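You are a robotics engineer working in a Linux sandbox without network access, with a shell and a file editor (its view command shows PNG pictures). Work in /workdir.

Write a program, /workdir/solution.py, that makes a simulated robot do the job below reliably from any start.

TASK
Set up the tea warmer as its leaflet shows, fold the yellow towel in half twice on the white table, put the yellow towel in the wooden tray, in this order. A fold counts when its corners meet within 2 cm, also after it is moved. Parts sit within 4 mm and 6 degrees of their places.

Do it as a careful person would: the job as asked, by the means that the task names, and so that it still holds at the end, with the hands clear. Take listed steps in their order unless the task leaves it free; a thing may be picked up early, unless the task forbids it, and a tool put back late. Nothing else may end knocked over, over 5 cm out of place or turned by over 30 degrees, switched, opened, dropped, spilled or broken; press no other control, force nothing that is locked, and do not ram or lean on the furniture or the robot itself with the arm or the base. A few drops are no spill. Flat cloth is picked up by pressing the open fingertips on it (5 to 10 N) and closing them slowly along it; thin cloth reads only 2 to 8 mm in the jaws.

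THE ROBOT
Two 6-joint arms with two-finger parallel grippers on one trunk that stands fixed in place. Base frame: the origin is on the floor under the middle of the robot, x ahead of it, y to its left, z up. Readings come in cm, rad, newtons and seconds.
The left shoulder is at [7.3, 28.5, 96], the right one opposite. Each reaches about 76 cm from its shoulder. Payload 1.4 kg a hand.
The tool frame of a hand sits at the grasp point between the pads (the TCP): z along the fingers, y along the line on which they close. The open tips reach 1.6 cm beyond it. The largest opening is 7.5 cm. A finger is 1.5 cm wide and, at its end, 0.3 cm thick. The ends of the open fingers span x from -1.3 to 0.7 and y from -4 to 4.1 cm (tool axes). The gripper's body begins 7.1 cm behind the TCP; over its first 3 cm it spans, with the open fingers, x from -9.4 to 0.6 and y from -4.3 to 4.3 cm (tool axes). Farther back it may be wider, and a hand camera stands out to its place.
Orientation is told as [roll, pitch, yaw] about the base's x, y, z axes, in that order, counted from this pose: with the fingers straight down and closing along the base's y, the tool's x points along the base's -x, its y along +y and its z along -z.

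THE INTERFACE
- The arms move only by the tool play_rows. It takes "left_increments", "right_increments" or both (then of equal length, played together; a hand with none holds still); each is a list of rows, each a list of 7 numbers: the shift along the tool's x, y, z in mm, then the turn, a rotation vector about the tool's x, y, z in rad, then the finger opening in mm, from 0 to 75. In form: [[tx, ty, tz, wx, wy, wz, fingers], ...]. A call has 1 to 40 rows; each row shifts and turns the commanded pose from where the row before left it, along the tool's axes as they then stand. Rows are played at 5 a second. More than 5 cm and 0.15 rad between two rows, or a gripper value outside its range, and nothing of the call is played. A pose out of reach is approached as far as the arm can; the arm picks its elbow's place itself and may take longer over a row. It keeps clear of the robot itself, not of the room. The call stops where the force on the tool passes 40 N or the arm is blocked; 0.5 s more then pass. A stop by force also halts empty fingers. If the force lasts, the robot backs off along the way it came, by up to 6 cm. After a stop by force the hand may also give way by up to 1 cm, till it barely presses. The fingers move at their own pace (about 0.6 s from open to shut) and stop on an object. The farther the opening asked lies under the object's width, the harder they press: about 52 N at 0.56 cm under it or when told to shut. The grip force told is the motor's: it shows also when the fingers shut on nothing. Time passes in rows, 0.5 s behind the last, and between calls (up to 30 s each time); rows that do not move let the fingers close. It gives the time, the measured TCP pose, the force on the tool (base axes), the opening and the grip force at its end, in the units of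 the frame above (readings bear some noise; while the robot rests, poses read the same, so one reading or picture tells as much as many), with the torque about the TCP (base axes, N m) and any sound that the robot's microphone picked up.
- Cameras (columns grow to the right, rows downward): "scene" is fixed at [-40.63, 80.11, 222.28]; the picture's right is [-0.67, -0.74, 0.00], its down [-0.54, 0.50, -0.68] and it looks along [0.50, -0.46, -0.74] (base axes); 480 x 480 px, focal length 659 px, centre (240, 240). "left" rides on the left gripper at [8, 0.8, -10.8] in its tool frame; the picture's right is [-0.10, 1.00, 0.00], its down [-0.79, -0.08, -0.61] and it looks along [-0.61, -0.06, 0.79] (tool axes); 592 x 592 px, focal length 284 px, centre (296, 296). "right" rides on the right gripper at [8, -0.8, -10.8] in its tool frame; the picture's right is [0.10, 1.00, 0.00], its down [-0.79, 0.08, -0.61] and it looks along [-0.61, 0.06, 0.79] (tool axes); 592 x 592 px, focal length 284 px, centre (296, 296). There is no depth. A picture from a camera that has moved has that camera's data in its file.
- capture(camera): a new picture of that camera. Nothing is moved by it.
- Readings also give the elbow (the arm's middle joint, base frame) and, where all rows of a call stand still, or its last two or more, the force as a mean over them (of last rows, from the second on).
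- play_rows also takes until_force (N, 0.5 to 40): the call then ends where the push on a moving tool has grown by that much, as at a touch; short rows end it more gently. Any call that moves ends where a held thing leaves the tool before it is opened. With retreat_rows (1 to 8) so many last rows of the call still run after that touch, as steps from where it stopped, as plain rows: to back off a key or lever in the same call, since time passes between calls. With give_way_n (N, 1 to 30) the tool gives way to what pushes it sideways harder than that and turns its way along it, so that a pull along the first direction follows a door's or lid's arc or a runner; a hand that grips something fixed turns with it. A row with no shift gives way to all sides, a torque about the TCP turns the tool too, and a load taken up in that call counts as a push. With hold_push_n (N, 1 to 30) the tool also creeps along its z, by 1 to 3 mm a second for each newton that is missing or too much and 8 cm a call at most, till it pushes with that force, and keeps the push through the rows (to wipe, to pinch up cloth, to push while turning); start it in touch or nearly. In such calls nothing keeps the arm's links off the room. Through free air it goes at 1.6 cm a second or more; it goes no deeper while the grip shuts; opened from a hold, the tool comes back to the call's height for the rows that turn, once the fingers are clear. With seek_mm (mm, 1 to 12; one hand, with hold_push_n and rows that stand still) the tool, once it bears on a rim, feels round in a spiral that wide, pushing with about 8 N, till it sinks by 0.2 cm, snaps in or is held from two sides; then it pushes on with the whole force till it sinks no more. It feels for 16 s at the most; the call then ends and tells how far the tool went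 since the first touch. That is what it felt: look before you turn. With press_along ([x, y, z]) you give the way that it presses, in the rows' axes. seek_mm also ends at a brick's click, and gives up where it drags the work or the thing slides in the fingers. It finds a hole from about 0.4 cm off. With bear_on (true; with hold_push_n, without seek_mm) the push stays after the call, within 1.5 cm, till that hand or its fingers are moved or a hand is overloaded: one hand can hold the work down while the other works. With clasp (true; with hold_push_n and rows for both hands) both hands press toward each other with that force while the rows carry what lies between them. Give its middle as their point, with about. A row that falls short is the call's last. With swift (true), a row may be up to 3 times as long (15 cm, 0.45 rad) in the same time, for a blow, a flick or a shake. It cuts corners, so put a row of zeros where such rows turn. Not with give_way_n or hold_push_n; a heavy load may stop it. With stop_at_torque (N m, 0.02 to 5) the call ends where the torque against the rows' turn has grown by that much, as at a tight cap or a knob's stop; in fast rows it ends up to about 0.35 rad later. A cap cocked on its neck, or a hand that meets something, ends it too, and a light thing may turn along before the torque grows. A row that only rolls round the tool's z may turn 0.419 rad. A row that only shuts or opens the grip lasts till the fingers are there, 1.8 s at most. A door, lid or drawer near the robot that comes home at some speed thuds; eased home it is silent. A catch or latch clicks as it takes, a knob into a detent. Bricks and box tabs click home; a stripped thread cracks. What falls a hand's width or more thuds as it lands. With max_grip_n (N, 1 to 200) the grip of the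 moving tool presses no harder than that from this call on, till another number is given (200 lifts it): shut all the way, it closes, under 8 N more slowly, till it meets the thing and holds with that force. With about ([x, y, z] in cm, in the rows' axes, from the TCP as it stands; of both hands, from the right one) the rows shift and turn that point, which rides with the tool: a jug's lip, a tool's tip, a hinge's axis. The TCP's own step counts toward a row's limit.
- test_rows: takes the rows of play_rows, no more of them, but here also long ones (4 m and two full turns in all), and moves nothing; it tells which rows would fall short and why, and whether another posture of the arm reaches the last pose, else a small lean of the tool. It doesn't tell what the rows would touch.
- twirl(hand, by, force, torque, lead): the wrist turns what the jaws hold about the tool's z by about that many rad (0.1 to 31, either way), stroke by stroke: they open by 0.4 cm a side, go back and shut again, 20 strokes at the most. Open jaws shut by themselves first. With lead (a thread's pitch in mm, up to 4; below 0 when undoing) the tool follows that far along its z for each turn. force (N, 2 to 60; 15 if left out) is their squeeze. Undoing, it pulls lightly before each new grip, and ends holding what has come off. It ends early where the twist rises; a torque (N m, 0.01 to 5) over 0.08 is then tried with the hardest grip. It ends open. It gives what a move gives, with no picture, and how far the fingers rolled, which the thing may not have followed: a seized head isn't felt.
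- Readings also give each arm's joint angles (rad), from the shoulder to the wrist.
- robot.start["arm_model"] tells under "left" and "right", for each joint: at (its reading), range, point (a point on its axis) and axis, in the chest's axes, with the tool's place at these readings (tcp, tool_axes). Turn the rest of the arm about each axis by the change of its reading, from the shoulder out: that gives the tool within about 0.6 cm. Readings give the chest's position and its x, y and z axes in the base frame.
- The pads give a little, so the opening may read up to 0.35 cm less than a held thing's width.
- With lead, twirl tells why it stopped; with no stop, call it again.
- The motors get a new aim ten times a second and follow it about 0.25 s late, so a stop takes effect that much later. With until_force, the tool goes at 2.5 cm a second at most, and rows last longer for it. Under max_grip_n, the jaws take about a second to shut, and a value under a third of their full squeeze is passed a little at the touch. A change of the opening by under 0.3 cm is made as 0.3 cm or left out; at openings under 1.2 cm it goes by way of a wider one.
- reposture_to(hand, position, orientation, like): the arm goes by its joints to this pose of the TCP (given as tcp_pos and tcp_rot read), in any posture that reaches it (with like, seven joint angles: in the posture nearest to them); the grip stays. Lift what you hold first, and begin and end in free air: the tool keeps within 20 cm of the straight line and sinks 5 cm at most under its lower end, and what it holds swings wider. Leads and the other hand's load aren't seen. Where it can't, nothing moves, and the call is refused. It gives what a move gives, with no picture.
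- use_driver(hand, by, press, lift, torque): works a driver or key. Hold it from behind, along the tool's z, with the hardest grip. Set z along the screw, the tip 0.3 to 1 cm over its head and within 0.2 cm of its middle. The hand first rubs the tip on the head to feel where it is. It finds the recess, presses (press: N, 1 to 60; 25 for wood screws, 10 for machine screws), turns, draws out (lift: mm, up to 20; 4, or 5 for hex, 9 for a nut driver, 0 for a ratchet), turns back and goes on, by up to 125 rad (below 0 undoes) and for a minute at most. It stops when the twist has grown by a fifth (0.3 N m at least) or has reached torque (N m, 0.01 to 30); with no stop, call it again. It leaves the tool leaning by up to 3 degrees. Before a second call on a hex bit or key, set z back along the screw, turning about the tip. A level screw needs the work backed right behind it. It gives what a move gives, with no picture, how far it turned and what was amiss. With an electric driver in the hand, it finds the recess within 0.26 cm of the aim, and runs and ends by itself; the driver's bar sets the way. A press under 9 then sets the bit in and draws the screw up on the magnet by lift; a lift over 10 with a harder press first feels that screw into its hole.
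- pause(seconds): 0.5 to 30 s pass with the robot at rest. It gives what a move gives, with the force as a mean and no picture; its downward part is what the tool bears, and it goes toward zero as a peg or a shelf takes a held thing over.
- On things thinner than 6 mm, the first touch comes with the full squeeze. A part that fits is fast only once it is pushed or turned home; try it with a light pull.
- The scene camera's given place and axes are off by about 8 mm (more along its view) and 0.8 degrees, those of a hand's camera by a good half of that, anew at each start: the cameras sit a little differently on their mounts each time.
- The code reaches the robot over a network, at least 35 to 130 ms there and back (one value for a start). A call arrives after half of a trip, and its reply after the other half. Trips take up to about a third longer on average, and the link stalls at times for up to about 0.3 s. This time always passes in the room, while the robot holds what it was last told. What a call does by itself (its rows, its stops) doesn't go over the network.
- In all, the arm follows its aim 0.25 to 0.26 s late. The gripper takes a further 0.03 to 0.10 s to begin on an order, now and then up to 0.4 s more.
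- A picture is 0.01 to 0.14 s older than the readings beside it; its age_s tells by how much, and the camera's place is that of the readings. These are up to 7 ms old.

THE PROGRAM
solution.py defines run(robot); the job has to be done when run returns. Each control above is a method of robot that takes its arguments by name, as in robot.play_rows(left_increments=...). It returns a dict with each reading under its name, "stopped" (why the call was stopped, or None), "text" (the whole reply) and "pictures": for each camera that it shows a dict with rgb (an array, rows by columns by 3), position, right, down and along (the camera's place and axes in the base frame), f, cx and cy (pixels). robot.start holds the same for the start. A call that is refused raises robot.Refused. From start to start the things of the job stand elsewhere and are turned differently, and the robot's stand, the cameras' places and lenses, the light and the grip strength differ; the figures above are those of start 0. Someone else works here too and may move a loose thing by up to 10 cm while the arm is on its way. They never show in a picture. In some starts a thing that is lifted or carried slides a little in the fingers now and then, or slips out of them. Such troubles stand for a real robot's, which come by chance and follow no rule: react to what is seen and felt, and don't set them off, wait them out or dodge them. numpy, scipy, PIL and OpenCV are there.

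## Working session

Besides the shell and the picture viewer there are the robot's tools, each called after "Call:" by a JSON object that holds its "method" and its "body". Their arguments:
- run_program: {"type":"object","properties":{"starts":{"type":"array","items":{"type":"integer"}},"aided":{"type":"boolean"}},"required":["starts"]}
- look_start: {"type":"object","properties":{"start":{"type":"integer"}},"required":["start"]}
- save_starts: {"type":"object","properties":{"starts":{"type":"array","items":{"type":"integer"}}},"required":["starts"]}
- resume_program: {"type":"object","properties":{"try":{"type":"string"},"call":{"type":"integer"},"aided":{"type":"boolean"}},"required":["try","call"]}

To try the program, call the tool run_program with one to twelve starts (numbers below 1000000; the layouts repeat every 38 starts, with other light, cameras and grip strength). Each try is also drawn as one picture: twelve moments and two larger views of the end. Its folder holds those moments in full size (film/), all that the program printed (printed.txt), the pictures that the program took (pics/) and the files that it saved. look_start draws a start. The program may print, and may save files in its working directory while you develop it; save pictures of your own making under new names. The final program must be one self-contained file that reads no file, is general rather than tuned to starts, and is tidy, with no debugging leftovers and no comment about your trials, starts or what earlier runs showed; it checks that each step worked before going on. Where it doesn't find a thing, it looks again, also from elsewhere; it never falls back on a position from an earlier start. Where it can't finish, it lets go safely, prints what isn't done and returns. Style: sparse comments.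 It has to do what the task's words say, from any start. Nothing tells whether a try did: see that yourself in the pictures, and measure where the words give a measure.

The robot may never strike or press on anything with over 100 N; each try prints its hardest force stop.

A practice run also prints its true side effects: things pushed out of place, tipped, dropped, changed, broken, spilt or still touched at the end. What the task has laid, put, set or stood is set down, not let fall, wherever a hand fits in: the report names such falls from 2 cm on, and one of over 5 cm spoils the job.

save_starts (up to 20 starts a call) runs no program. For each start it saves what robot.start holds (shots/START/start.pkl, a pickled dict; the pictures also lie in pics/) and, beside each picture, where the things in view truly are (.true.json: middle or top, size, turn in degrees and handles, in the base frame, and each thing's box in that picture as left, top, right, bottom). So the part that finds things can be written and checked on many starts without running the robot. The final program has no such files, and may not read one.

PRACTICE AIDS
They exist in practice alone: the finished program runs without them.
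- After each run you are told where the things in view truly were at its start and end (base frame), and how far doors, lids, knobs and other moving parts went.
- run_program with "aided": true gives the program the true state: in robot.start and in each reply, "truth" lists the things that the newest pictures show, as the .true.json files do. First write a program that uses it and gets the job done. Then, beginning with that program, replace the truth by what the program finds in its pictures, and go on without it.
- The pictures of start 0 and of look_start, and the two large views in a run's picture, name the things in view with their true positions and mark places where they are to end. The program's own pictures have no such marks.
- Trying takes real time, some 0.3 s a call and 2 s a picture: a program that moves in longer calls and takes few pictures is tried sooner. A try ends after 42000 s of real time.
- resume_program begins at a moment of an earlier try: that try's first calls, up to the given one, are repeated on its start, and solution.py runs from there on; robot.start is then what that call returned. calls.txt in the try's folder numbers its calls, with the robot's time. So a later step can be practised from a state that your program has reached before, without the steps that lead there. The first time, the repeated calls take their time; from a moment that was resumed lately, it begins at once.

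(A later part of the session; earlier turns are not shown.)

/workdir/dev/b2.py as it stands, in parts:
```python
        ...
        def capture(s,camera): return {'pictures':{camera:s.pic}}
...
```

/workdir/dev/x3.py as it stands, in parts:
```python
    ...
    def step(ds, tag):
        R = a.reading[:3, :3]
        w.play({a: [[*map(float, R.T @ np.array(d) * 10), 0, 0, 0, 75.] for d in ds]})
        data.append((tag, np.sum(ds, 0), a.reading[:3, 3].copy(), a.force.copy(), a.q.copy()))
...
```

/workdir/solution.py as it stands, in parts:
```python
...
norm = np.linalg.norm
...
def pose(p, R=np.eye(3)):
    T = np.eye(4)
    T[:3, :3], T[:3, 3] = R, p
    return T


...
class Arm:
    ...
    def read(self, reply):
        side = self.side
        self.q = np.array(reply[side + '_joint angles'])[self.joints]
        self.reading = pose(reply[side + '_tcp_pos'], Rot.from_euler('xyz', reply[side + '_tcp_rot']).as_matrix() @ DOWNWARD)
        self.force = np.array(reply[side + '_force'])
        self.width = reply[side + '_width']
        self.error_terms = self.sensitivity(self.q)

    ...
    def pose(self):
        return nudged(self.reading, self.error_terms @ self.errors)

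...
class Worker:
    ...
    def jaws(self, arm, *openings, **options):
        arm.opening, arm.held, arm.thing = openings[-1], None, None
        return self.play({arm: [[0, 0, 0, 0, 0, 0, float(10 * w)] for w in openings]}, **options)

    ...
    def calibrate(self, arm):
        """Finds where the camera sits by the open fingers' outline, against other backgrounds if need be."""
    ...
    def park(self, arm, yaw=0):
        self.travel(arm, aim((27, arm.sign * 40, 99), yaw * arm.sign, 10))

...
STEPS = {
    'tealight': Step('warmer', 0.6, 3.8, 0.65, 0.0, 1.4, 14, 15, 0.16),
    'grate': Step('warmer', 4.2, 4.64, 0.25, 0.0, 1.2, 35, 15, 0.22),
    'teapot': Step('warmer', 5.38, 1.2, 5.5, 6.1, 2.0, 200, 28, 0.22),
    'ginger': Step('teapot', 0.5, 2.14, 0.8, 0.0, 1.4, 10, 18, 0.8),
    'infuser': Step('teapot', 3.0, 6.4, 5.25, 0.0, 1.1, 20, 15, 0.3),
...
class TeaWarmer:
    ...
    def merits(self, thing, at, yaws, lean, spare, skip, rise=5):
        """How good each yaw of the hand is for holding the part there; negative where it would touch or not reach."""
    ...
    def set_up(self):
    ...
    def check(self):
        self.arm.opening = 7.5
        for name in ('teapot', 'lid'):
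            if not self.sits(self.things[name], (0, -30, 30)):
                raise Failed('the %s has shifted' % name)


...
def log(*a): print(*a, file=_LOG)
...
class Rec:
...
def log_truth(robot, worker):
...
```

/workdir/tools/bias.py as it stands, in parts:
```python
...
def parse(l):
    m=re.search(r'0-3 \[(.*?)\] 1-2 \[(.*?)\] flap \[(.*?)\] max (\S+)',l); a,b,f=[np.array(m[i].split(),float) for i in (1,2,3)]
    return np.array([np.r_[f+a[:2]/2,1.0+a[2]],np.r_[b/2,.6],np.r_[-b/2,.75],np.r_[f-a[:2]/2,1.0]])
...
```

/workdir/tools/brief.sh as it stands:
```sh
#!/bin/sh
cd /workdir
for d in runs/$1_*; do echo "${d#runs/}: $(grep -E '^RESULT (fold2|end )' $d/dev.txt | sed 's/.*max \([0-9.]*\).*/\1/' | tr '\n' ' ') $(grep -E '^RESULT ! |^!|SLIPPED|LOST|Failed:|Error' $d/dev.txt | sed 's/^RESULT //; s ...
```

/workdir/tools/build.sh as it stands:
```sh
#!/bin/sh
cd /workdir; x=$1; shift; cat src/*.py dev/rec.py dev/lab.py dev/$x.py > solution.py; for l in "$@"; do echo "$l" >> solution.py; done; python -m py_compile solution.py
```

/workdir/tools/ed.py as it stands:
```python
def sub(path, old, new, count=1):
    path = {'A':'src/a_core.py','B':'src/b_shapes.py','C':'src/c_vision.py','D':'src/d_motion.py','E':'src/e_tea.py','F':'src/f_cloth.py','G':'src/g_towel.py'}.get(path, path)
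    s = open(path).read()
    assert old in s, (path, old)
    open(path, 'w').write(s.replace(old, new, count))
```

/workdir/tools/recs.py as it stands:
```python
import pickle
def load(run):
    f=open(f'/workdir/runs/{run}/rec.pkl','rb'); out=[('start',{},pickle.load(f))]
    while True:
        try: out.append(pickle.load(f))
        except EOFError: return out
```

```bash
cd /workdir && cat > dev/x26.py <<'EOF'
_sits = TeaWarmer.sits; _done = set()
def sits(self, thing, *a):
    ok = _sits(self, thing, *a)
    last = self.placed[-1].name
    if ok and thing.name == 'teapot' and last not in _done and last in AGAIN:
        _done.add(last); self.things['infuser'].covered = False; log_truth(self.worker.robot, self.worker); return False
    return ok
TeaWarmer.sits = sits
AGAIN = ('ginger', 'infuser', 'lid')
def run(robot):
    robot = Rec(robot); w = Worker(robot); tea = TeaWarmer(w)
    try:
        for arm in w.arms: w.calibrate(arm)
        w.park(w.left); tea.set_up(); tea.check(); robot.capture(camera='scene'); log_truth(robot, w)
    except Exception:
        log(traceback.format_exc()); print(traceback.format_exc()[-100:])
EOF
python - <<'EOF'
import sys; sys.path.insert(0,'/workdir/tools')
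from ed import sub
sub('E', """        leans = range(20, 41, 5) if step.back else range(-10, 46, 5)
        return sorted(((merit, yaw, lean) for lean in leans for yaw, merit in
                       zip(yaws, self.merits(thing, thing.pose[:3, 3], yaws, lean, step.spare, [thing]))), reverse=True)""",
"""        leans = range(20, 41, 5) if step.back else range(-10, 46, 5)
        return sorted(((merit, yaw, lean) for lean in leans for yaw, merit in
                       zip(yaws, self.merits(thing, thing.pose[:3, 3], yaws, lean, self.spare(thing), [thing]))), reverse=True)""")
sub('E', """    def grips(self, thing):""", """    def spare(self, thing):
        inside = thing.name == 'tealight' and norm((thing.pose - self.warmer.pose)[:2, 3]) < 3
        return 0.7 if inside else STEPS[thing.name].spare

    def grips(self, thing):""")
sub('E', """        arm.opening = min(7.5, step.width + step.spare)

""", """        arm.opening = opening = min(7.5, step.width + self.spare(thing))

""")
sub('E', """            worker.jaws(arm, min(7.5, step.width + step.spare))
""", """            worker.jaws(arm, opening)
""")
EOF
tools/build.sh x26 && python -c "import ast;ast.parse(open('solution.py').read())"
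```

```text
(no output)
```

Call:
{"method": "run_program", "body": {"starts": [202,203,204,205], "aided": true}}

```text
start 202: the program ran to its end; ended at 341 s after 333 calls; force stops 0; side effects: none; picture: runs/110_start202/film.png
truly, at the start (base frame, cm): green tea warmer middle [44.0, -24.5, 76.5], turned -45.0 degrees; tealight middle [32.3, -27.3, 74.8], turned -89.0 degrees; cross grate middle [28.0, -36.6, 74.6], turned -45.0 degrees; green teapot middle [41.5, -46.5, 78.4], turned 179.0 degrees; ginger piece middle [23.8, -34.6, 74.8], turned -93.0 degrees; steel infuser middle [43.0, -35.5, 77.0], turned -90.0 degrees; blooming tea ball middle [27.8, -19.6, 76.0], turned -93.0 degrees; green teapot lid middle [25.7, -55.0, 75.9], turned -112.0 degrees; yellow towel middle [41.5, 2.9, 74.1], its own corners [[25.4, 21.2, 74.2], [26.6, -15.0, 74.3], [56.7, -14.9, 74.1], [55.5, 21.4, 74.1]], 100% lying open; towel tray top [44.8, 32.6, 74.5], turned 0.0 degrees; little dish middle [27.8, -19.6, 74.6], turned -93.0 degrees; teapot leaflet middle [63.9, -38.0, 85.4], turned -90.0 degrees; wooden tray middle [44.8, 32.6, 75.2], turned 0.0 degrees
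truly, at the end (base frame, cm): green tea warmer middle [44.0, -24.5, 76.5], turned -45.0 degrees; tealight middle [44.0, -24.5, 75.4], turned -85.0 degrees; green teapot middle [44.0, -24.7, 83.8], turned -133.0 degrees; steel infuser middle [44.0, -24.7, 85.4], turned -133.0 degrees; blooming tea ball middle [44.6, -24.9, 84.4], turned -91.0 degrees; green teapot lid middle [43.9, -24.6, 89.6], turned -91.0 degrees; yellow towel middle [41.5, 2.9, 74.1], its own corners [[25.4, 21.2, 74.2], [26.6, -15.0, 74.3], [56.7, -14.9, 74.1], [55.5, 21.4, 74.1]], 100% lying open; white table top [46.5, -8.0, 74.0], turned -90.0 degrees; towel tray top [44.8, 32.6, 74.5], turned 0.0 degrees; little dish middle [27.8, -19.6, 74.6], turned -93.0 degrees; teapot leaflet middle [63.9, -38.0, 85.4], turned -90.0 degrees; wooden tray middle [44.8, 32.6, 75.2], turned 0.0 degrees

start 203: the program ran to its end; ended at 533 s after 509 calls; force stops 0; side effects: none; picture: runs/110_start203/film.png
truly, at the start (base frame, cm): green tea warmer middle [54.0, -19.5, 76.5], turned -45.0 degrees; tealight middle [40.2, -24.3, 74.8], turned -95.0 degrees; cross grate middle [38.3, -31.8, 74.6], turned -50.0 degrees; green teapot middle [53.0, -46.6, 78.4], turned -178.0 degrees; ginger piece middle [35.0, -22.1, 74.8], turned -93.0 degrees; steel infuser middle [55.3, -31.0, 77.0], turned -90.0 degrees; blooming tea ball middle [38.6, -15.0, 76.0], turned -94.0 degrees; green teapot lid middle [35.9, -48.6, 75.9], turned -42.0 degrees; yellow towel middle [51.5, 7.9, 74.1], its own corners [[35.4, 26.2, 74.2], [36.6, -10.0, 74.3], [66.7, -9.9, 74.1], [65.5, 26.4, 74.1]], 100% lying open; white table top [56.5, -3.0, 74.0], turned -90.0 degrees; towel tray top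 [50.3, 37.4, 74.5], turned 0.0 degrees; little dish middle [38.6, -15.0, 74.6], turned -94.0 degrees; wooden tray middle [50.3, 37.4, 75.2], turned 0.0 degrees
truly, at the end (base frame, cm): green tea warmer middle [54.0, -19.5, 76.5], turned -45.0 degrees; tealight middle [53.9, -19.6, 75.4], turned -85.0 degrees; cross grate middle [54.0, -19.4, 78.8], turned -45.0 degrees; green teapot middle [54.0, -19.6, 83.8], turned -132.0 degrees; ginger piece middle [52.7, -21.1, 80.7], turned -90.0 degrees; steel infuser middle [54.1, -19.5, 85.4], turned -149.0 degrees; blooming tea ball middle [53.9, -19.0, 84.3], turned -111.0 degrees; green teapot lid middle [54.1, -19.6, 89.6], turned -30.0 degrees; yellow towel middle [51.5, 7.9, 74.1], its own corners [[35.4, 26.2, 74.2], [36.6, -10.0, 74.3], [66.7, -9.9, 74.1], [65.5, 26.4, 74.1]], 100% lying open; white table top [56.5, -3.0, 74.0], turned -90.0 degrees; towel tray top [50.3, 37.4, 74.5], turned 0.0 degrees; little dish middle [38.6, -15.0, 74.6], turned -94.0 degrees; teapot leaflet middle [73.9, -33.0, 85.4], turned -90.0 degrees; wooden tray middle [50.3, 37.4, 75.2], turned 0.0 degrees

start 204: the program ran to its end; ended at 368 s after 354 calls; force stops 0; side effects: none; picture: runs/110_start204/film.png
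truly, at the start (base frame, cm): green tea warmer middle [59.0, -34.5, 76.5], turned -45.0 degrees; tealight middle [46.3, -37.3, 74.8], turned -87.0 degrees; cross grate middle [43.6, -50.5, 74.6], turned -55.0 degrees; green teapot middle [58.9, -57.0, 78.4], turned 180.0 degrees; ginger piece middle [39.8, -37.5, 74.8], turned -94.0 degrees; steel infuser middle [61.5, -45.6, 77.0], turned -91.0 degrees; blooming tea ball middle [43.3, -29.8, 76.0], turned -103.0 degrees; green teapot lid middle [43.6, -65.8, 75.9], turned -176.0 degrees; yellow towel middle [56.5, -7.1, 74.1], its own corners [[40.4, 11.2, 74.2], [41.6, -25.0, 74.3], [71.7, -24.9, 74.1], [70.5, 11.4, 74.1]], 100% lying open; white table top [61.5, -18.0, 74.0], turned -90.0 degrees; towel tray top [56.5, 23.5, 74.5], turned 0.0 degrees; little dish middle [43.3, -29.8, 74.6], turned -103.0 degrees; wooden tray middle [56.5, 23.5, 75.2], turned 0.0 degrees
truly, at the end (base frame, cm): green tea warmer middle [59.0, -34.5, 76.5], turned -45.0 degrees; tealight middle [59.0, -34.6, 75.4], turned -87.0 degrees; cross grate middle [58.9, -34.5, 78.8], turned -45.0 degrees; green teapot middle [58.9, -34.6, 83.8], turned -134.0 degrees; ginger piece middle [59.1, -34.5, 80.7], turned -83.0 degrees; steel infuser middle [59.2, -34.6, 85.4], turned -136.0 degrees; blooming tea ball middle [59.8, -34.1, 84.4], turned -105.0 degrees; green teapot lid middle [59.3, -34.5, 89.6], turned -156.0 degrees; yellow towel middle [56.5, -7.1, 74.1], its own corners [[40.4, 11.2, 74.2], [41.6, -25.0, 74.3], [71.7, -24.9, 74.1], [70.5, 11.4, 74.1]], 100% lying open; white table top [61.5, -18.0, 74.0], turned -90.0 degrees; towel tray top [56.5, 23.5, 74.5], turned 0.0 degrees; little dish middle [43.3, -29.8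, 74.6], turned -103.0 degrees; teapot leaflet middle [78.9, -48.0, 85.4], turned -90.0 degrees; wooden tray middle [56.5, 23.5, 75.2], turned 0.0 degrees

start 205: the program ran to its end; ended at 418 s after 428 calls; force stops 0; side effects: none; picture: runs/110_start205/film.png
truly, at the start (base frame, cm): green tea warmer middle [49.0, -19.5, 76.5], turned -45.0 degrees; tealight middle [35.9, -26.2, 74.8], turned -98.0 degrees; cross grate middle [33.7, -31.7, 74.6], turned -54.0 degrees; green teapot middle [48.0, -44.7, 78.4], turned 178.0 degrees; ginger piece middle [55.6, -35.0, 74.8], turned -117.0 degrees; steel infuser middle [48.7, -31.8, 77.0], turned -93.0 degrees; blooming tea ball middle [31.9, -14.3, 76.0], turned -79.0 degrees; green teapot lid middle [31.0, -49.7, 75.9], turned -86.0 degrees; yellow towel middle [46.5, 7.9, 74.1], its own corners [[30.4, 26.2, 74.2], [31.6, -10.0, 74.3], [61.7, -9.9, 74.1], [60.5, 26.4, 74.1]], 100% lying open; white table top [51.5, -3.0, 74.0], turned -90.0 degrees; towel tray top [45.9, 38.3, 74.5], turned -2.0 degrees; little dish middle [31.9, -14.3, 74.6], turned -79.0 degrees; lower tree half middle [40.5, -71.1, 78.7], turned -90.0 degrees; gingerbread roof middle [26.5, -75.5, 75.2], turned 0.0 degrees; gingerbread fence middle [35.5, -75.5, 76.9], turned -90.0 degrees; wooden tray middle [45.9, 38.3, 75.2], turned -2.0 degrees
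truly, at the end (base frame, cm): green tea warmer middle [49.1, -19.5, 76.5], turned -45.0 degrees; tealight middle [49.1, -19.4, 75.4], turned -19.0 degrees; cross grate middle [49.0, -19.6, 79.6], turned -27.0 degrees; green teapot middle [48.0, -44.7, 78.4], turned 178.0 degrees; ginger piece middle [55.6, -35.0, 74.8], turned -117.0 degrees; steel infuser middle [48.7, -31.8, 77.0], turned -93.0 degrees; blooming tea ball middle [31.9, -14.3, 76.0], turned -79.0 degrees; green teapot lid middle [31.0, -49.7, 75.9], turned -86.0 degrees; yellow towel middle [46.5, 7.9, 74.1], its own corners [[30.4, 26.2, 74.2], [31.6, -10.0, 74.3], [61.7, -9.9, 74.1], [60.5, 26.4, 74.1]], 100% lying open; white table top [51.5, -3.0, 74.0], turned -90.0 degrees; towel tray top [45.9, 38.3, 74.5], turned -2.0 degrees; teapot leaflet middle [68.0, -30.7, 85.4], turned -90.0 degrees; little dish middle [31.9, -14.3, 74.6], turned -79.0 degrees; wooden tray middle [45.9, 38.3, 75.2], turned -2.0 degrees
 Failed('the %s is not in its place' % thing.name)
<run_path>.Failed: the grate is not in its place
```

```bash
cd /workdir && tools/brief.sh 110; grep -vE '^ +(travel|cand|look|wide|hover)' runs/110_start205/dev.txt | cut -c1-200 | head -120
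```

```text
110_start202:   1 LOST infuser ; 3 ! pot shifted;
110_start203:   2 ! pot shifted; 2 ! unseen teapot; 1 ! not seated teapot; 2 ! unseen teapot; 1 ! not seated teapot; 2 ! unseen teapot; 1 ! not seated teapot; 2 ! unseen teapot;
110_start204:   3 ! pot shifted;
110_start205:   6 ! not seated grate; 1 <run_path>.Failed: the grate is not in its place;
  #1 capture {'camera': 'left'} 0.5s
   mount left [  8.26   1.42 -11.16] 0.9423076923076923
  #2 capture {'camera': 'right'} 0.4s
   mount right [  7.69  -0.52 -10.62] 0.8653846153846154
  #3 t3 l n10 [27.22 40.06 99.05] [  0. -10.   0.] F [-0.8, -1.4, -0.6] w 7.49 0.0    1.4s
  #4 t5 r n8 [ 36.15 -35.93  99.26] [  0. -15.   0.] F [0.2, 0.2, 0.4] w 7.49 0.2    1.1s
  #5 capture {'camera': 'right'} 0.5s
     met   
  #6 t11 r n8 [ 28.58 -41.31  96.73] [ 5. -1. -5.] F [0.3, -0.2, 0.6] w 7.49 0.0    2.5s
  #7 capture {'camera': 'right'} 0.5s
     doubt {'warmer': np.float64(0.2), 'grate': np.float64(0.14), 'tealight': np.float64(0.0), 'ball': np.float64(0.28), 'ginger': np.float64(0.0), 'infuser': np.float64(0.09)}
     met warme:1.00/70 grate:0.99/125 teali:1.00/26 ball:1.00/25 ginge:1.00/10 infus:1.00/37  
  #8 t14 r n8 [ 30.07 -22.56  95.73] [ 4. -3. 21.] F [0.3, 0.9, 0.5] w 7.49 0.1    1.6s
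  #9 capture {'camera': 'right'} 0.5s
     doubt {'warmer': np.float64(0.12), 'grate': np.float64(0.19), 'teapot': np.float64(0.06), 'tealight': np.float64(0.0), 'ball': np.float64(0.11), 'infuser': np.float64(0.2)}
     met warme:0.99/100 grate:0.96/167 teapo:1.00/28 teali:1.00/35 ball:1.00/30 infus:0.91/89  
  #10 t18 r n17 [ 49.79 -23.5   95.49] [  3.  -2. -31.] F [-4.6, -0.8, -1.8] w 7.49 0.0  row 12 (row 12: joint 4 at its end (1 is at the shoulder); short by 0.9 cm   1.6s
  #11 capture {'camera': 'right'} 0.5s
     met warme:0.65/237 grate:1.00/32 teapo:0.69/166 ginge:1.00/17 infus:0.71/116  
   study warmer 37.2 []
  #12 t22 r n17 [ 51.04 -20.26  90.17] [ 3. -7. 32.] F [-3.8, -1.6, -0.9] w 7.49 0.0    2.0s
  #13 capture {'camera': 'right'} 0.5s
     met warme:0.12/284 ginge:0.83/23 infus:0.20/65  
   study warmer 70.4 [np.float64(70.5)]
== step tealight
   plan tealight 7.95 [-80.   0.  15.] 
  #14 test_rows {'right_increments': [[166.15482631345657, 27.135113897218663, 97.05036223145825, 0.41740129148142535, -0.002103971723716603, 1.8752765491990984, 75.0], [6.8407593540858604, 3.17522347
  #15 t30 r n25 [ 36.6  -25.1   81.94] [ -6. -11. -76.] F [0.0, -0.5, 1.1] w 5.21 0.1    2.9s
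  #16 capture {'camera': 'right'} 0.6s
     met warme:0.76/201 grate:0.95/114 teapo:0.91/11 teali:1.00/46  
  #17 t32 r n4 [ 36.09 -26.47  78.54] [ -4. -14. -78.] F [-1.0, -0.5, -0.2] w 5.21 0.0    0.8s
  #18 capture {'camera': 'right'} 0.4s
     met warme:0.78/149 grate:0.96/114 teali:1.00/52  
  #19 t33 r n2 [ 36.3  -26.53  76.85] [ -4. -14. -78.] F [0.5, 0.3, 0.0] w 5.21 0.0    0.6s
  #20 capture {'camera': 'right'} 0.4s
     met warme:0.88/136 grate:0.98/104 teali:1.00/51  
  #21 t34 r n1 [ 36.23 -26.69  76.06] [ -3. -14. -78.] F [0.6, 0.2, 0.6] w 5.21 0.1    0.5s
  #22 capture {'camera': 'right'} 0.4s
     met warme:0.86/98 grate:0.99/90 teali:1.00/55  
   at grip [0.05 0.2  0.01]
  #23 t36 r n3 [ 36.17 -26.74  75.91] [ -3. -14. -78.] F [0.1, 0.6, 0.7] w 3.65 11.9 {'max_grip_n': 14}   1.5s
   gripped 3.65
  #24 capture {'camera': 'right'} 0.5s
     met warme:0.84/92 grate:0.97/97 teali:1.00/46  
  #25 t38 r n4 [ 35.91 -26.77  77.66] [ -4. -14. -77.] F [0.3, -0.5, -0.8] w 3.65 11.8    1.2s
  #26 capture {'camera': 'right'} 0.5s
     met warme:0.81/136 grate:0.96/84 teali:1.00/47  
  #27 t43 r n20 [ 49.85 -20.91  83.32] [  1. -11.   1.] F [1.2, 0.7, 0.2] w 3.65 11.4    3.8s
  #28 capture {'camera': 'right'} 0.6s
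     met warme:0.19/272 teali:1.00/45 infus:1.00/149  
  #29 t45 r n6 [ 49.5  -20.26  77.98] [  1. -11.   1.] F [0.2, 0.3, 0.8] w 3.65 11.8    1.7s
  #30 capture {'camera': 'right'} 0.5s
     met warme:0.77/274 teali:1.00/47 infus:0.85/65  
  #31 t47 r n2 [ 49.15 -19.63  77.41] [  1. -11.   1.] F [-1.2, 0.0, 0.7] w 3.65 11.4    1.0s
  #32 t48 r n1 [ 49.1  -19.64  77.2 ] [  1. -11.   1.] F [-1.5, -1.0, 0.4] w 3.65 11.8    0.7s
  #33 t48 r n1 [ 49.17 -19.66  77.27] [  1. -11.   1.] F [-0.6, 0.0, 0.3] w 3.65 11.8    0.7s
  #34 capture {'camera': 'right'} 0.5s
     met warme:0.77/289 teali:1.00/48 infus:0.81/43  
  #35 t51 r n2 [ 49.23 -19.77  76.84] [  1. -11.   1.] F [-0.5, 0.1, 0.8] w 3.65 11.6 {'until_force': 7}   2.1s
  #36 capture {'camera': 'right'} 0.5s
     met warme:0.76/292 teali:1.00/47 infus:0.79/33  
   down [0.1  0.09 0.25 0.   0.25] drop 0.1 None
  #37 t53 r n2 [ 49.16 -19.74  76.73] [  1. -11.   1.] F [-0.3, 0.5, -0.5] w 4.33 0.0    0.8s
  #38 t55 r n9 [ 49.03 -19.89  84.52] [  1. -11.   1.] F [-0.4, 0.2, -0.8] w 4.33 0.0    1.2s
  #39 capture {'camera': 'right'} 0.5s
     met warme:0.59/291 teali:1.00/46 infus:0.99/144  
   PLACED tealight [ 0.11  0.11 -0.01  0.    0.1 ]
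TRUTH teali:0.1,0.1,0.0
== step grate
   plan grate 9.47 [-15.59  22.33  15.  ] 
  #40 test_rows {'right_increments': [[164.8929153141323, -116.46790971673921, 27.814886645138422, 0.04971864769876893, 0.0011574506262898496, 0.2616058221649763, 43.99999999999999], [5.34669924330179
  #41 t58 r n8 [ 33.82 -31.82  81.82] [  1. -11. -14.] F [1.7, 0.2, -0.5] w 5.85 0.1    1.2s
  #42 capture {'camera': 'right'} 0.4s
     met warme:0.77/95 grate:0.94/225 teapo:0.93/45 lid:1.00/38 teali:1.00/7 ginge:0.57/7 infus:0.58/66 lost ['ball']
  #43 t60 r n4 [ 33.61 -31.51  77.99] [  1. -10. -14.] F [0.3, -0.3, 0.3] w 5.85 0.0    0.8s
  #44 capture {'camera': 'right'} 0.5s
     met warme:0.98/45 grate:0.90/216 teapo:0.88/25 lid:1.00/16 ginge:1.00/4  
  #45 t61 r n2 [ 33.67 -31.36  76.3 ] [  1. -10. -14.] F [-0.5, -0.4, 0.7] w 5.85 0.1    0.6s
  #46 capture {'camera': 'right'} 0.4s
     met warme:1.00/27 grate:0.90/203 teapo:0.93/15  
  #47 t62 r n1 [ 33.7  -31.49  75.45] [  1. -11. -15.] F [0.3, 0.4, 0.4] w 5.85 0.0    0.5s
  #48 capture {'camera': 'right'} 0.5s
     met warme:0.88/26 grate:0.96/201 teapo:1.00/10  
   at grip [-0.06 -0.04  0.01]
  #49 t64 r n3 [ 33.68 -31.46  75.33] [  1. -11. -15.] F [-0.8, 0.2, 0.4] w 4.41 32.2 {'max_grip_n': 35}   1.3s
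   gripped 4.41
  #50 capture {'camera': 'right'} 0.5s
     met warme:0.97/30 grate:0.93/180 teapo:0.85/13  
  #51 t66 r n4 [ 33.3  -31.47  77.05] [  1. -10. -15.] F [0.4, 0.4, -1.0] w 4.41 32.5    1.2s
  #52 capture {'camera': 'right'} 0.5s
     met warme:1.00/32 grate:1.00/179 teapo:0.95/21 lid:1.00/7  
  #53 t70 r n15 [ 49.24 -19.92  82.97] [  3. -11.  22.] F [0.2, -0.2, 0.0] w 4.41 32.7    3.5s
  #54 capture {'camera': 'right'} 0.5s
     met warme:0.65/218 grate:0.96/180 teali:1.00/48 infus:0.99/102  
  #55 t71 r n2 [ 48.69 -20.08  81.78] [  3. -11.  23.] F [-0.9, -0.3, 0.3] w 4.41 32.5    1.0s
  #56 capture {'camera': 'right'} 0.5s
     met warme:0.81/236 grate:0.95/179 teali:1.00/31 infus:0.96/108  
  #57 t72 r n2 [ 48.83 -19.97  81.25] [  3. -11.  23.] F [0.5, -0.3, -0.4] w 4.41 32.9    1.0s
  #58 t73 r n1 [ 48.69 -19.91  80.99] [  3. -11.  23.] F [-0.8, 0.5, -0.4] w 4.41 32.3    0.7s
  #59 capture {'camera': 'right'} 0.5s
     met warme:0.80/275 grate:0.87/181 teali:1.00/27 infus:1.00/88  
  #60 t76 r n5 [ 48.77 -19.85  80.58] [  3. -11.  22.] F [-0.4, -1.4, 4.3] w 4.41 32.2 {'until_force': 7}   2.1s
  #61 capture {'camera': 'right'} 0.5s
     met warme:0.75/275 grate:0.90/182 teali:1.00/25 infus:0.99/78  
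  #62 t78 r n5 [ 48.78 -19.86  80.58] [  3. -11.  22.] F [-1.0, -0.6, 7.4] w 4.41 33.1 {'until_force': 7}   2.1s
  #63 capture {'camera': 'right'} 0.6s
     met warme:0.76/277 grate:0.87/181 teali:1.00/25 infus:1.00/78  
   down [0.04 0.01 0.73 0.34 0.05] drop 0.0 None
  #64 t79 r n2 [ 48.8  -19.84  80.63] [  3. -11.  22.] F [3.7, 0.7, 1.8] w 4.41 32.2    1.6s
  #65 capture {'camera': 'right'} 0.5s
     met warme:0.73/270 grate:0.86/181 teali:1.00/25 infus:1.00/81  
  #66 t81 r n3 [ 48.67 -19.89  80.64] [  3. -11.  22.] F [-0.3, 0.7, 0.6] w 4.41 32.3 {'until_force': 7} stopped in row 3 (right hand): the force on the tool changed by as much as   2.4s
  #67 capture {'camera': 'right'} 0.5s
     met warme:0.78/272 grate:0.91/181 teali:1.00/27 infus:1.00/82  
  #68 t83 r n5 [ 48.86 -19.85  80.59] [  3. -11.  21.] F [0.2, -1.1, 3.7] w 4.41 32.2 {'until_force': 7}   1.9s
  #69 capture {'camera': 'right'} 0.6s
     met warme:0.74/278 grate:0.85/181 teali:1.00/26 infus:1.00/76  
   down [0.1  0.07 0.72 0.01 0.12] drop 0.0 stopped in row 3 (right hand): the force on the tool changed by as much as was asked; the commanded pose now lies on the row's line, as far along as the too
  #70 t84 r n2 [ 48.85 -19.87  80.62] [  3. -11.  21.] F [-0.6, -0.1, -0.9] w 4.41 32.9    1.3s
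  #71 capture {'camera': 'right'} 0.5s
```

```bash
cd /workdir && ls runs/110_start205 | head -30; cat tools/pm.py; cat dev/rec.py | head -120
```

```text
calls.txt
dev.txt
film
film.png
ov_005.jpg
ov_007.jpg
ov_009.jpg
ov_011.jpg
ov_013.jpg
ov_016.jpg
ov_018.jpg
ov_020.jpg
ov_022.jpg
ov_024.jpg
ov_026.jpg
ov_028.jpg
ov_030.jpg
ov_034.jpg
ov_036.jpg
ov_039.jpg
ov_042.jpg
ov_044.jpg
ov_046.jpg
ov_048.jpg
ov_050.jpg
ov_052.jpg
ov_054.jpg
ov_056.jpg
ov_059.jpg
ov_061.jpg
"""pm.py cols w crop(x0,y0,x1,y1|full) run:call,call ... -> view/m.png (pictures by call number)"""
import sys,glob,cv2,numpy as np,pickle
sys.path.insert(0,'/workdir/tools')
from recs import load
cols,w=int(sys.argv[1]),int(sys.argv[2]); crop=None if sys.argv[3]=='full' else list(map(int,sys.argv[3].split(',')))
ims=[]; cv2.imwrite('/workdir/view/m.png',np.zeros((8,8,3),np.uint8))
for a in sys.argv[4:]:
    run,sel=a.split(':'); run=glob.glob(f'/workdir/runs/{run}*')[0] if '_' not in run else '/workdir/runs/'+run
    L=[l.split() for l in open(run+'/dev.txt') if l.startswith('  #') and ' capture ' in l]
    files=sorted(glob.glob(run+'/pics/*.png'))[-len(L):]; by={int(l[0][1:]):f for l,f in zip(L,files)}; ks=sorted(by)
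    for s in sel.split(','):
        if s[0]=='p': fs=[(s,glob.glob(f'{run}/plan_{int(s[1:]):03d}.jpg')[0])]
        elif '-' in s[1:]: lo,hi=s.rstrip('lrs').split('-'); fs=[(k,by[k]) for k in ks if int(lo)<=k<=int(hi) and (s[-1].isdigit() or by[k].split('_')[-1][0]==s[-1])]
        else: k=ks[int(s)] if s[0]=='-' else min(ks,key=lambda k:abs(k-int(s)+.1)); fs=[(k,by[k])]
        for k,f in fs:
            im=cv2.imread(f); h=w if not crop else w*(crop[3]-crop[1])//(crop[2]-crop[0])
            if crop and s[0]!='p' and 'scene' not in f: im=im[crop[1]:crop[3],crop[0]:crop[2]]
            if 'scene' in f: im=im[100:480,0:380]
            sc=min(w/im.shape[1],h/im.shape[0]); im=cv2.resize(im,None,fx=sc,fy=sc,interpolation=cv2.INTER_AREA if sc<1 else cv2.INTER_CUBIC)
            o=np.zeros((h,w,3),np.uint8); o[:im.shape[0],:im.shape[1]]=im[:h,:w]
            cv2.putText(o,f'{run.split("/")[-1].replace("_start","/")} #{k}{f.split("_")[-1][0] if s[0]!="p" else ""}',(3,13),0,.45,(0,0,255),1,16); ims.append(o)
ims+=[ims[0]*0]*(-len(ims)%cols)
cv2.imwrite('/workdir/view/m.png',np.vstack([np.hstack(ims[i:i+cols]) for i in range(0,len(ims),cols)]))


# ======== development wrapper ========
import pickle, time, traceback
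np.set_printoptions(precision=2, suppress=True, linewidth=220)
_LOG = open('dev.txt', 'w', buffering=1)
def log(*a): print(*a, file=_LOG)
def _strip(r):
    r = dict(r)
    if 'pictures' in r: r['pictures'] = {c: {k: v for k, v in p.items() if k != 'rgb'} for c, p in r['pictures'].items()}
    return r
class Rec:
    def __init__(s, robot):
        s.r = robot; s.start = robot.start; s.Refused = robot.Refused; s.n = 0; s.truth = {}
        s.f = open('rec.pkl', 'wb'); pickle.dump(robot.start, s.f); s.note(robot.start)
    def note(s, r):
        s.seen = [t['name'] for t in r.get('truth') or []]
        for t in r.get('truth') or []: s.truth[t['name']] = t
    def __getattr__(s, name):
        def call(**k):
            t = time.time(); s.n += 1
            r = getattr(s.r, name)(**k); s.note(r)
            pickle.dump((name, k, _strip(r)), s.f); s.f.flush()
            if name == 'play_rows':
                o = {a: b for a, b in k.items() if 'incre' not in a and a != 'press_along'}
                for h in ('left', 'right'):
                    if h + '_increments' in k:
                        log(f'  #{s.n} t{r["clock"]:.0f} {h[0]} n{len(k[h+"_increments"])}', np.array(r[h + '_tcp_pos']), np.degrees(r[h + '_tcp_rot']).round(0), 'F', r[h + '_force'], 'w', r[h + '_width'], r[h + '_finger_force'], o or '', (r['stopped'] or (r['text'].split('arm can: ')[1] if 'arm can: ' in r['text'] else ''))[:75], r.get('sound') or '', f'{time.time()-t:.1f}s')
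            else: log(f'  #{s.n}', name, k, f'{time.time()-t:.1f}s')
            return r
        return call
_NAMES={'green tea warmer':'warmer','tealight':'tealight','cross grate':'grate','green teapot':'teapot','ginger piece':'ginger','steel infuser':'infuser','blooming tea ball':'ball','green teapot lid':'lid'}
def _overlay(view):
    im = view.rgb[:400].copy()
    for th, E in view.edges_before.items():
        if th.pose is None: continue
        T = th.place; u, n, a = image_normals(view, apply(T, E[:, :3]), E[:, 3:6] @ T[:3, :3].T)
        e, b = edge_offsets(view.image, u, n, E[:, 6:], np.full(len(E), 3.)); ok = (b > .04) & (abs(e) < .6 + 1.5 * np.hypot(.35, .025 * norm(a, axis=1)))
        for q, k in zip(u, ok): cv2.circle(im, (int(q[0]), int(q[1])), 1, (0, 0, 255) if k else (255, 0, 0), -1)
    return im
def debug_look(worker, arm, view):
    log('     met', ' '.join(f'{t.name[:5]}:{m:.2f}/{len(view.edges.get(t, []))}' for t, m in view.met.items()), 'lost' if view.lost else '', [t.name for t in view.lost] or '')
    cv2.imwrite(f'ov_{worker.robot.n:03d}.jpg', _overlay(view)[..., ::-1], [1, 88])
def log_truth(robot, worker):
    T = {_NAMES[n]: t for n, t in robot.truth.items() if n in _NAMES}
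    if 'warmer' in T:
        w = np.array(T['warmer']['centre']); out = []
        for n, z in dict(tealight=-1.1, grate=2.3, teapot=7.3, ginger=4.2, infuser=8.9, ball=7.6, lid=13.0).items():
            if n in T:
                d = np.array(T[n]['centre']) - w - [0, 0, z] - (.18 * heading(T[n]['yaw']) if n == 'teapot' else 0)
                if norm(d[:2]) < 5: out.append(f"{n[:5]}:{d[0]:.1f},{d[1]:.1f},{d[2]:.1f}" + (f" y{wrap(T[n]['yaw'] - T['warmer']['yaw'], 90):.0f}" if n in ('grate', 'teapot') else '') + (f" t{T[n]['tilt']}" if T[n]['tilt'] else ''))
        log('TRUTH', ' | '.join(out))
def save_state(worker, name='state.pkl'):
    keys = ('errors', 'mount', 'white', 'opening', 'held')
    pickle.dump(dict(n=worker.robot.n, start={k: v for k, v in worker.robot.start.items() if k != 'pictures'}, cov=worker.world.cov, corners=getattr(worker, 'corners', None), keep=getattr(worker, 'keep', None), arms=[{k: getattr(a, k) for k in keys} for a in worker.arms], things={n: t.pose for n, t in worker.things.items()}), open(name, 'wb'))
    log('STATE', name, 'call', worker.robot.n)
def load_state(robot, path):
    import base64, zlib; S = pickle.loads(zlib.decompress(base64.b64decode(path))); now = robot.start; robot.start = S['start']
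    worker = Worker(robot); worker.world.cov = S['cov']; worker.corners = S.get('corners'); worker.keep = S.get('keep')
    for a, d in zip(worker.arms, S['arms']):
        a.__dict__.update(d)
        if a.side + '_tcp_pos' in now: a.read(now)
    for n, T in S['things'].items(): worker.things[n].pose = T
    robot.start = dict(S['start'], **now); robot.n = S['n']
    return worker
```

```bash
cd /workdir && python - <<'EOF'
import cv2,numpy as np
d='runs/110_start205/'
ims=[cv2.imread(d+f'ov_{k:03d}.jpg') for k in (7,9,11,13,28,39)]
cv2.imwrite('view/m.png',np.vstack([np.hstack(ims[:3]),np.hstack(ims[3:])]))
EOF
sed -n 1,149p src/c_vision.py
```

```text
# ---------------------------------------------------------------- pictures

HAND = 15  # label of the fingers in a rendering; parts are numbered from 1
CLEAR_ROWS = 385  # below this row a hand camera sees its own gripper


def ramp(v, low, high):
    return np.clip((v - low) / (high - low), 0, 1)


class View:
    """A white-balanced picture with the pose of its camera."""

    def __init__(self, picture, white):
        self.rgb = picture['rgb']
        self.f, self.centre = picture['f'], np.array([picture['cx'], picture['cy']])
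        self.pose = pose(picture['position'], turn(turn_of(np.c_[picture['right'], picture['down'], picture['along']])))
        image = cv2.GaussianBlur(self.rgb.astype(np.float32), (0, 0), 0.7)
        pixels = image[:CLEAR_ROWS:3, ::3].reshape(-1, 3) + 1
        if white is None:
            white = np.median(image[470:560, 230:370], axis=(0, 1))
        for spread in (0.2, 0.1, 0.06):
            ratio = pixels / white
            level = ratio.mean(1)
            neutral = np.ptp(ratio, axis=1) < spread * level
            neutral &= level > 0.65 * np.percentile(level, 90)
            if neutral.sum() > 300:
                white = np.median(pixels[neutral], axis=0)
        self.white = white
        self.image = image / white.astype(np.float32)
        self.likeness, self.lost = {}, []

    def project(self, X):
        Y = (X - self.pose[:3, 3]) @ self.pose[:3, :3]
        return Y[..., :2] / np.maximum(Y[..., 2:], 0.5) * self.f + self.centre, Y[..., 2]

    def like(self, colour):
        """How much each pixel looks like the colour, from 0 to 1."""
        if not self.likeness:
            r, g, b = cv2.split(cv2.GaussianBlur(self.image, (0, 0), 1.0))
            level = (r + g + b) / 3
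            green, yellow = (g - r) / (level + 0.1), ((r + g) / 2 - b) / (level + 0.1)
            neutral = ramp(green, 0.18, 0.08) * ramp(yellow, 0.25, 0.12)
            ground = cv2.blur(cv2.dilate(cv2.medianBlur(level, 5), np.ones((15, 15))), (15, 15))
            self.likeness = {
                'green': ramp(green, 0.08, 0.2) * ramp(yellow - green, 0.25, 0.1),
                'yellow': ramp(yellow, 0.12, 0.3) * ramp(green, 0.05, -0.02),
                'olive': ramp(yellow, 0.15, 0.3) * ramp(green, -0.06, 0.0) * ramp(yellow - green, 0.05, 0.2) * ramp(level, 0.7, 0.55),
                'brown': ramp(-green, 0.2, 0.35) * ramp(level, 0.75, 0.6),
                'table': ramp(np.hypot(green, yellow), 0.11, 0.07) * ramp(level, 0.25, 0.4),
                'black': ramp(level, 0.6, 0.4) * neutral,
                'grey': ramp(level / ground, 0.92, 0.72) * neutral * ramp(level, 0.15, 0.3),
            }
        return self.likeness[colour]


def lookup(image, pixels, outside=0):
    """Nearest values of a half-size or full-size map of the picture."""
    at = np.floor(pixels * (image.shape[1] / 592)).astype(int)
    inside = (at >= 0).all(-1) & (at[..., 0] < image.shape[1]) & (at[..., 1] < image.shape[0])
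    return np.where(inside, image[at[..., 1] * inside, at[..., 0] * inside], outside)


def render(view, clouds):
    """Half-size depth and label maps of labelled point clouds."""
    key = np.full((CLEAR_ROWS // 2, 296), 1e7, np.float32)
    for label, cloud in clouds:
        u, depth = view.project(cloud)
        keep = (depth > 2) & (u >= 0).all(1) & (u[:, 0] < 592) & (u[:, 1] < CLEAR_ROWS - 1)
        u = (u[keep] / 2).astype(int)
        np.minimum.at(key.ravel(), u[:, 1] * 296 + u[:, 0], (np.round(depth[keep] * 50) * 16 + label).astype(np.float32))
    key = cv2.erode(key, np.ones((3, 3))).astype(int)
    return key // 16 / 50, key % 16


def edge_offsets(image, pixels, normals, channels, reach):
    """Where along each normal its channel drops most sharply, and by how much."""
    s = np.arange(-np.ceil(reach.max()) - 2, np.ceil(reach.max()) + 2.1, 0.5)
    at = (pixels[:, None] + s[:, None] * normals[:, None] - 0.5).astype(np.float32)
    values = cv2.remap(image, at[..., 0], at[..., 1], cv2.INTER_LINEAR, borderMode=cv2.BORDER_REPLICATE)
    values = (values * channels[:, None]).sum(2)
    drop, s = values[:, :-4] - values[:, 4:], s[2:-2]
    drop = np.where((channels > 0).all(1, keepdims=True), abs(drop), drop)
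    near = s / reach[:, None]
    i, j = np.arange(len(drop)), (drop * np.exp(-0.5 * near ** 2) * (abs(near) <= 1)).argmax(1)
    for _ in range(3):
        j = np.clip(j, 1, len(s) - 2)
        j = np.clip(j + (drop[i, j + 1] > drop[i, j]) - (drop[i, j - 1] > drop[i, j]), 1, len(s) - 2)
    a, b, c = drop[i, j - 1], drop[i, j], drop[i, j + 1]
    return s[j] + 0.5 * np.clip(0.5 * (a - c) / np.minimum(a - 2 * b + c, -1e-6), -1, 1), b


def image_normals(view, X, N):
    """Pixels, unit normals in the picture, and pixels per cm of shift, for edge points X with normals N."""
    u, depth = view.project(X)
    n = (N @ view.pose[:3, :3])[:, :2]
    return u, unit(n), N * (view.f / np.maximum(depth, 0.5) / np.maximum(norm(n, axis=1), 1e-3))[:, None]


def camera_mount(view, reading, opening):
    """The camera's pose in the frame of the fingers, fitted to their outline in a picture of the empty hand."""
    sides = []
    for s in (1, -1):
        corners = (FINGER_OUTLINE + [0, opening / 2, 0]) * [1, s, 1]
        for a, b, n in zip(corners, corners[1:], (12, 12, 2, 4, 22)):
            sides += [np.r_[a + (b - a) * t, (b - a) * s] for t in 0.05 + 0.9 * (np.arange(n) + 0.5) / n]
    X, tangents = np.split(np.array(sides), 2, axis=1)
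    nominal, prior, fits = inv(reading) @ view.pose, np.repeat([0.35, 0.005], 3) ** -2.0, []
    images = np.log(view.image + 0.25), view.image * 1.6
    for shift in product((0, -0.45, 0.45), (0, -0.5, 0.5), (0, -0.8, 0.8)):
        view.pose = nominal @ pose(shift)
        for reach in (24, 18, 14, 10, 6, 4, 3, 2, 2)[2 * any(shift):]:
            N = unit(np.cross(tangents, X - view.pose[:3, 3]))
            u, n, a = image_normals(view, X, N * np.sign(N[0, 1]))
            e, strength = edge_offsets(images[reach <= 4], u, n, np.tile(DARK, (len(X), 1)), np.full(len(X), reach))
            w = (strength > 0.1) / (1 + (e / max(0.5, reach / 2.5)) ** 2) ** 2 / 0.09
            J = -np.c_[a, np.cross(X - view.pose[:3, 3], a)]
            step = np.linalg.solve(J.T @ (J * w[:, None]) + np.diag(prior), J.T @ (w * e) + prior * gap(view.pose, nominal))
            view.pose = nudged(view.pose, step)
        fits.append((view.pose, np.mean((abs(e) < 0.8) & (strength > 0.1))))
        if fits[-1][1] > 0.85:
            break
    return max(fits, key=lambda fit: fit[1])


# ---------------------------------------------------------------- what is where

OUTLINE_CHANNEL = {'green': GREEN, 'yellow': YELLOW, 'black': DARK, 'grey': DARK, 'olive': np.array([-0.3, 0.0, -0.7]),
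                   'brown': np.array([0.4, -0.5, -0.5])}
ON_TABLE, PERCHED = (0.5, 0.5, 0.02, 0.002, 0.002, 0.04), (0.5, 0.5, 0.3, 0.05, 0.05, 0.04)


class World:
    """One Kalman filter over the arms' errors and the parts' poses, fed by edges in the hand cameras' pictures."""

    def __init__(self, arms):
        self.arms = arms
        self.things = all_things()
        self.slots, size = {}, 0
        for item, n in [(arm, len(Arm.SPREAD)) for arm in arms] + [(thing, 6) for thing in self.things.values()]:
            self.slots[item], size = slice(size, size + n), size + n
        self.cov = np.eye(size)
        for arm in arms:
            self.forget(arm, Arm.SPREAD)

    def forget(self, item, spread):
        slot = self.slots[item]
```

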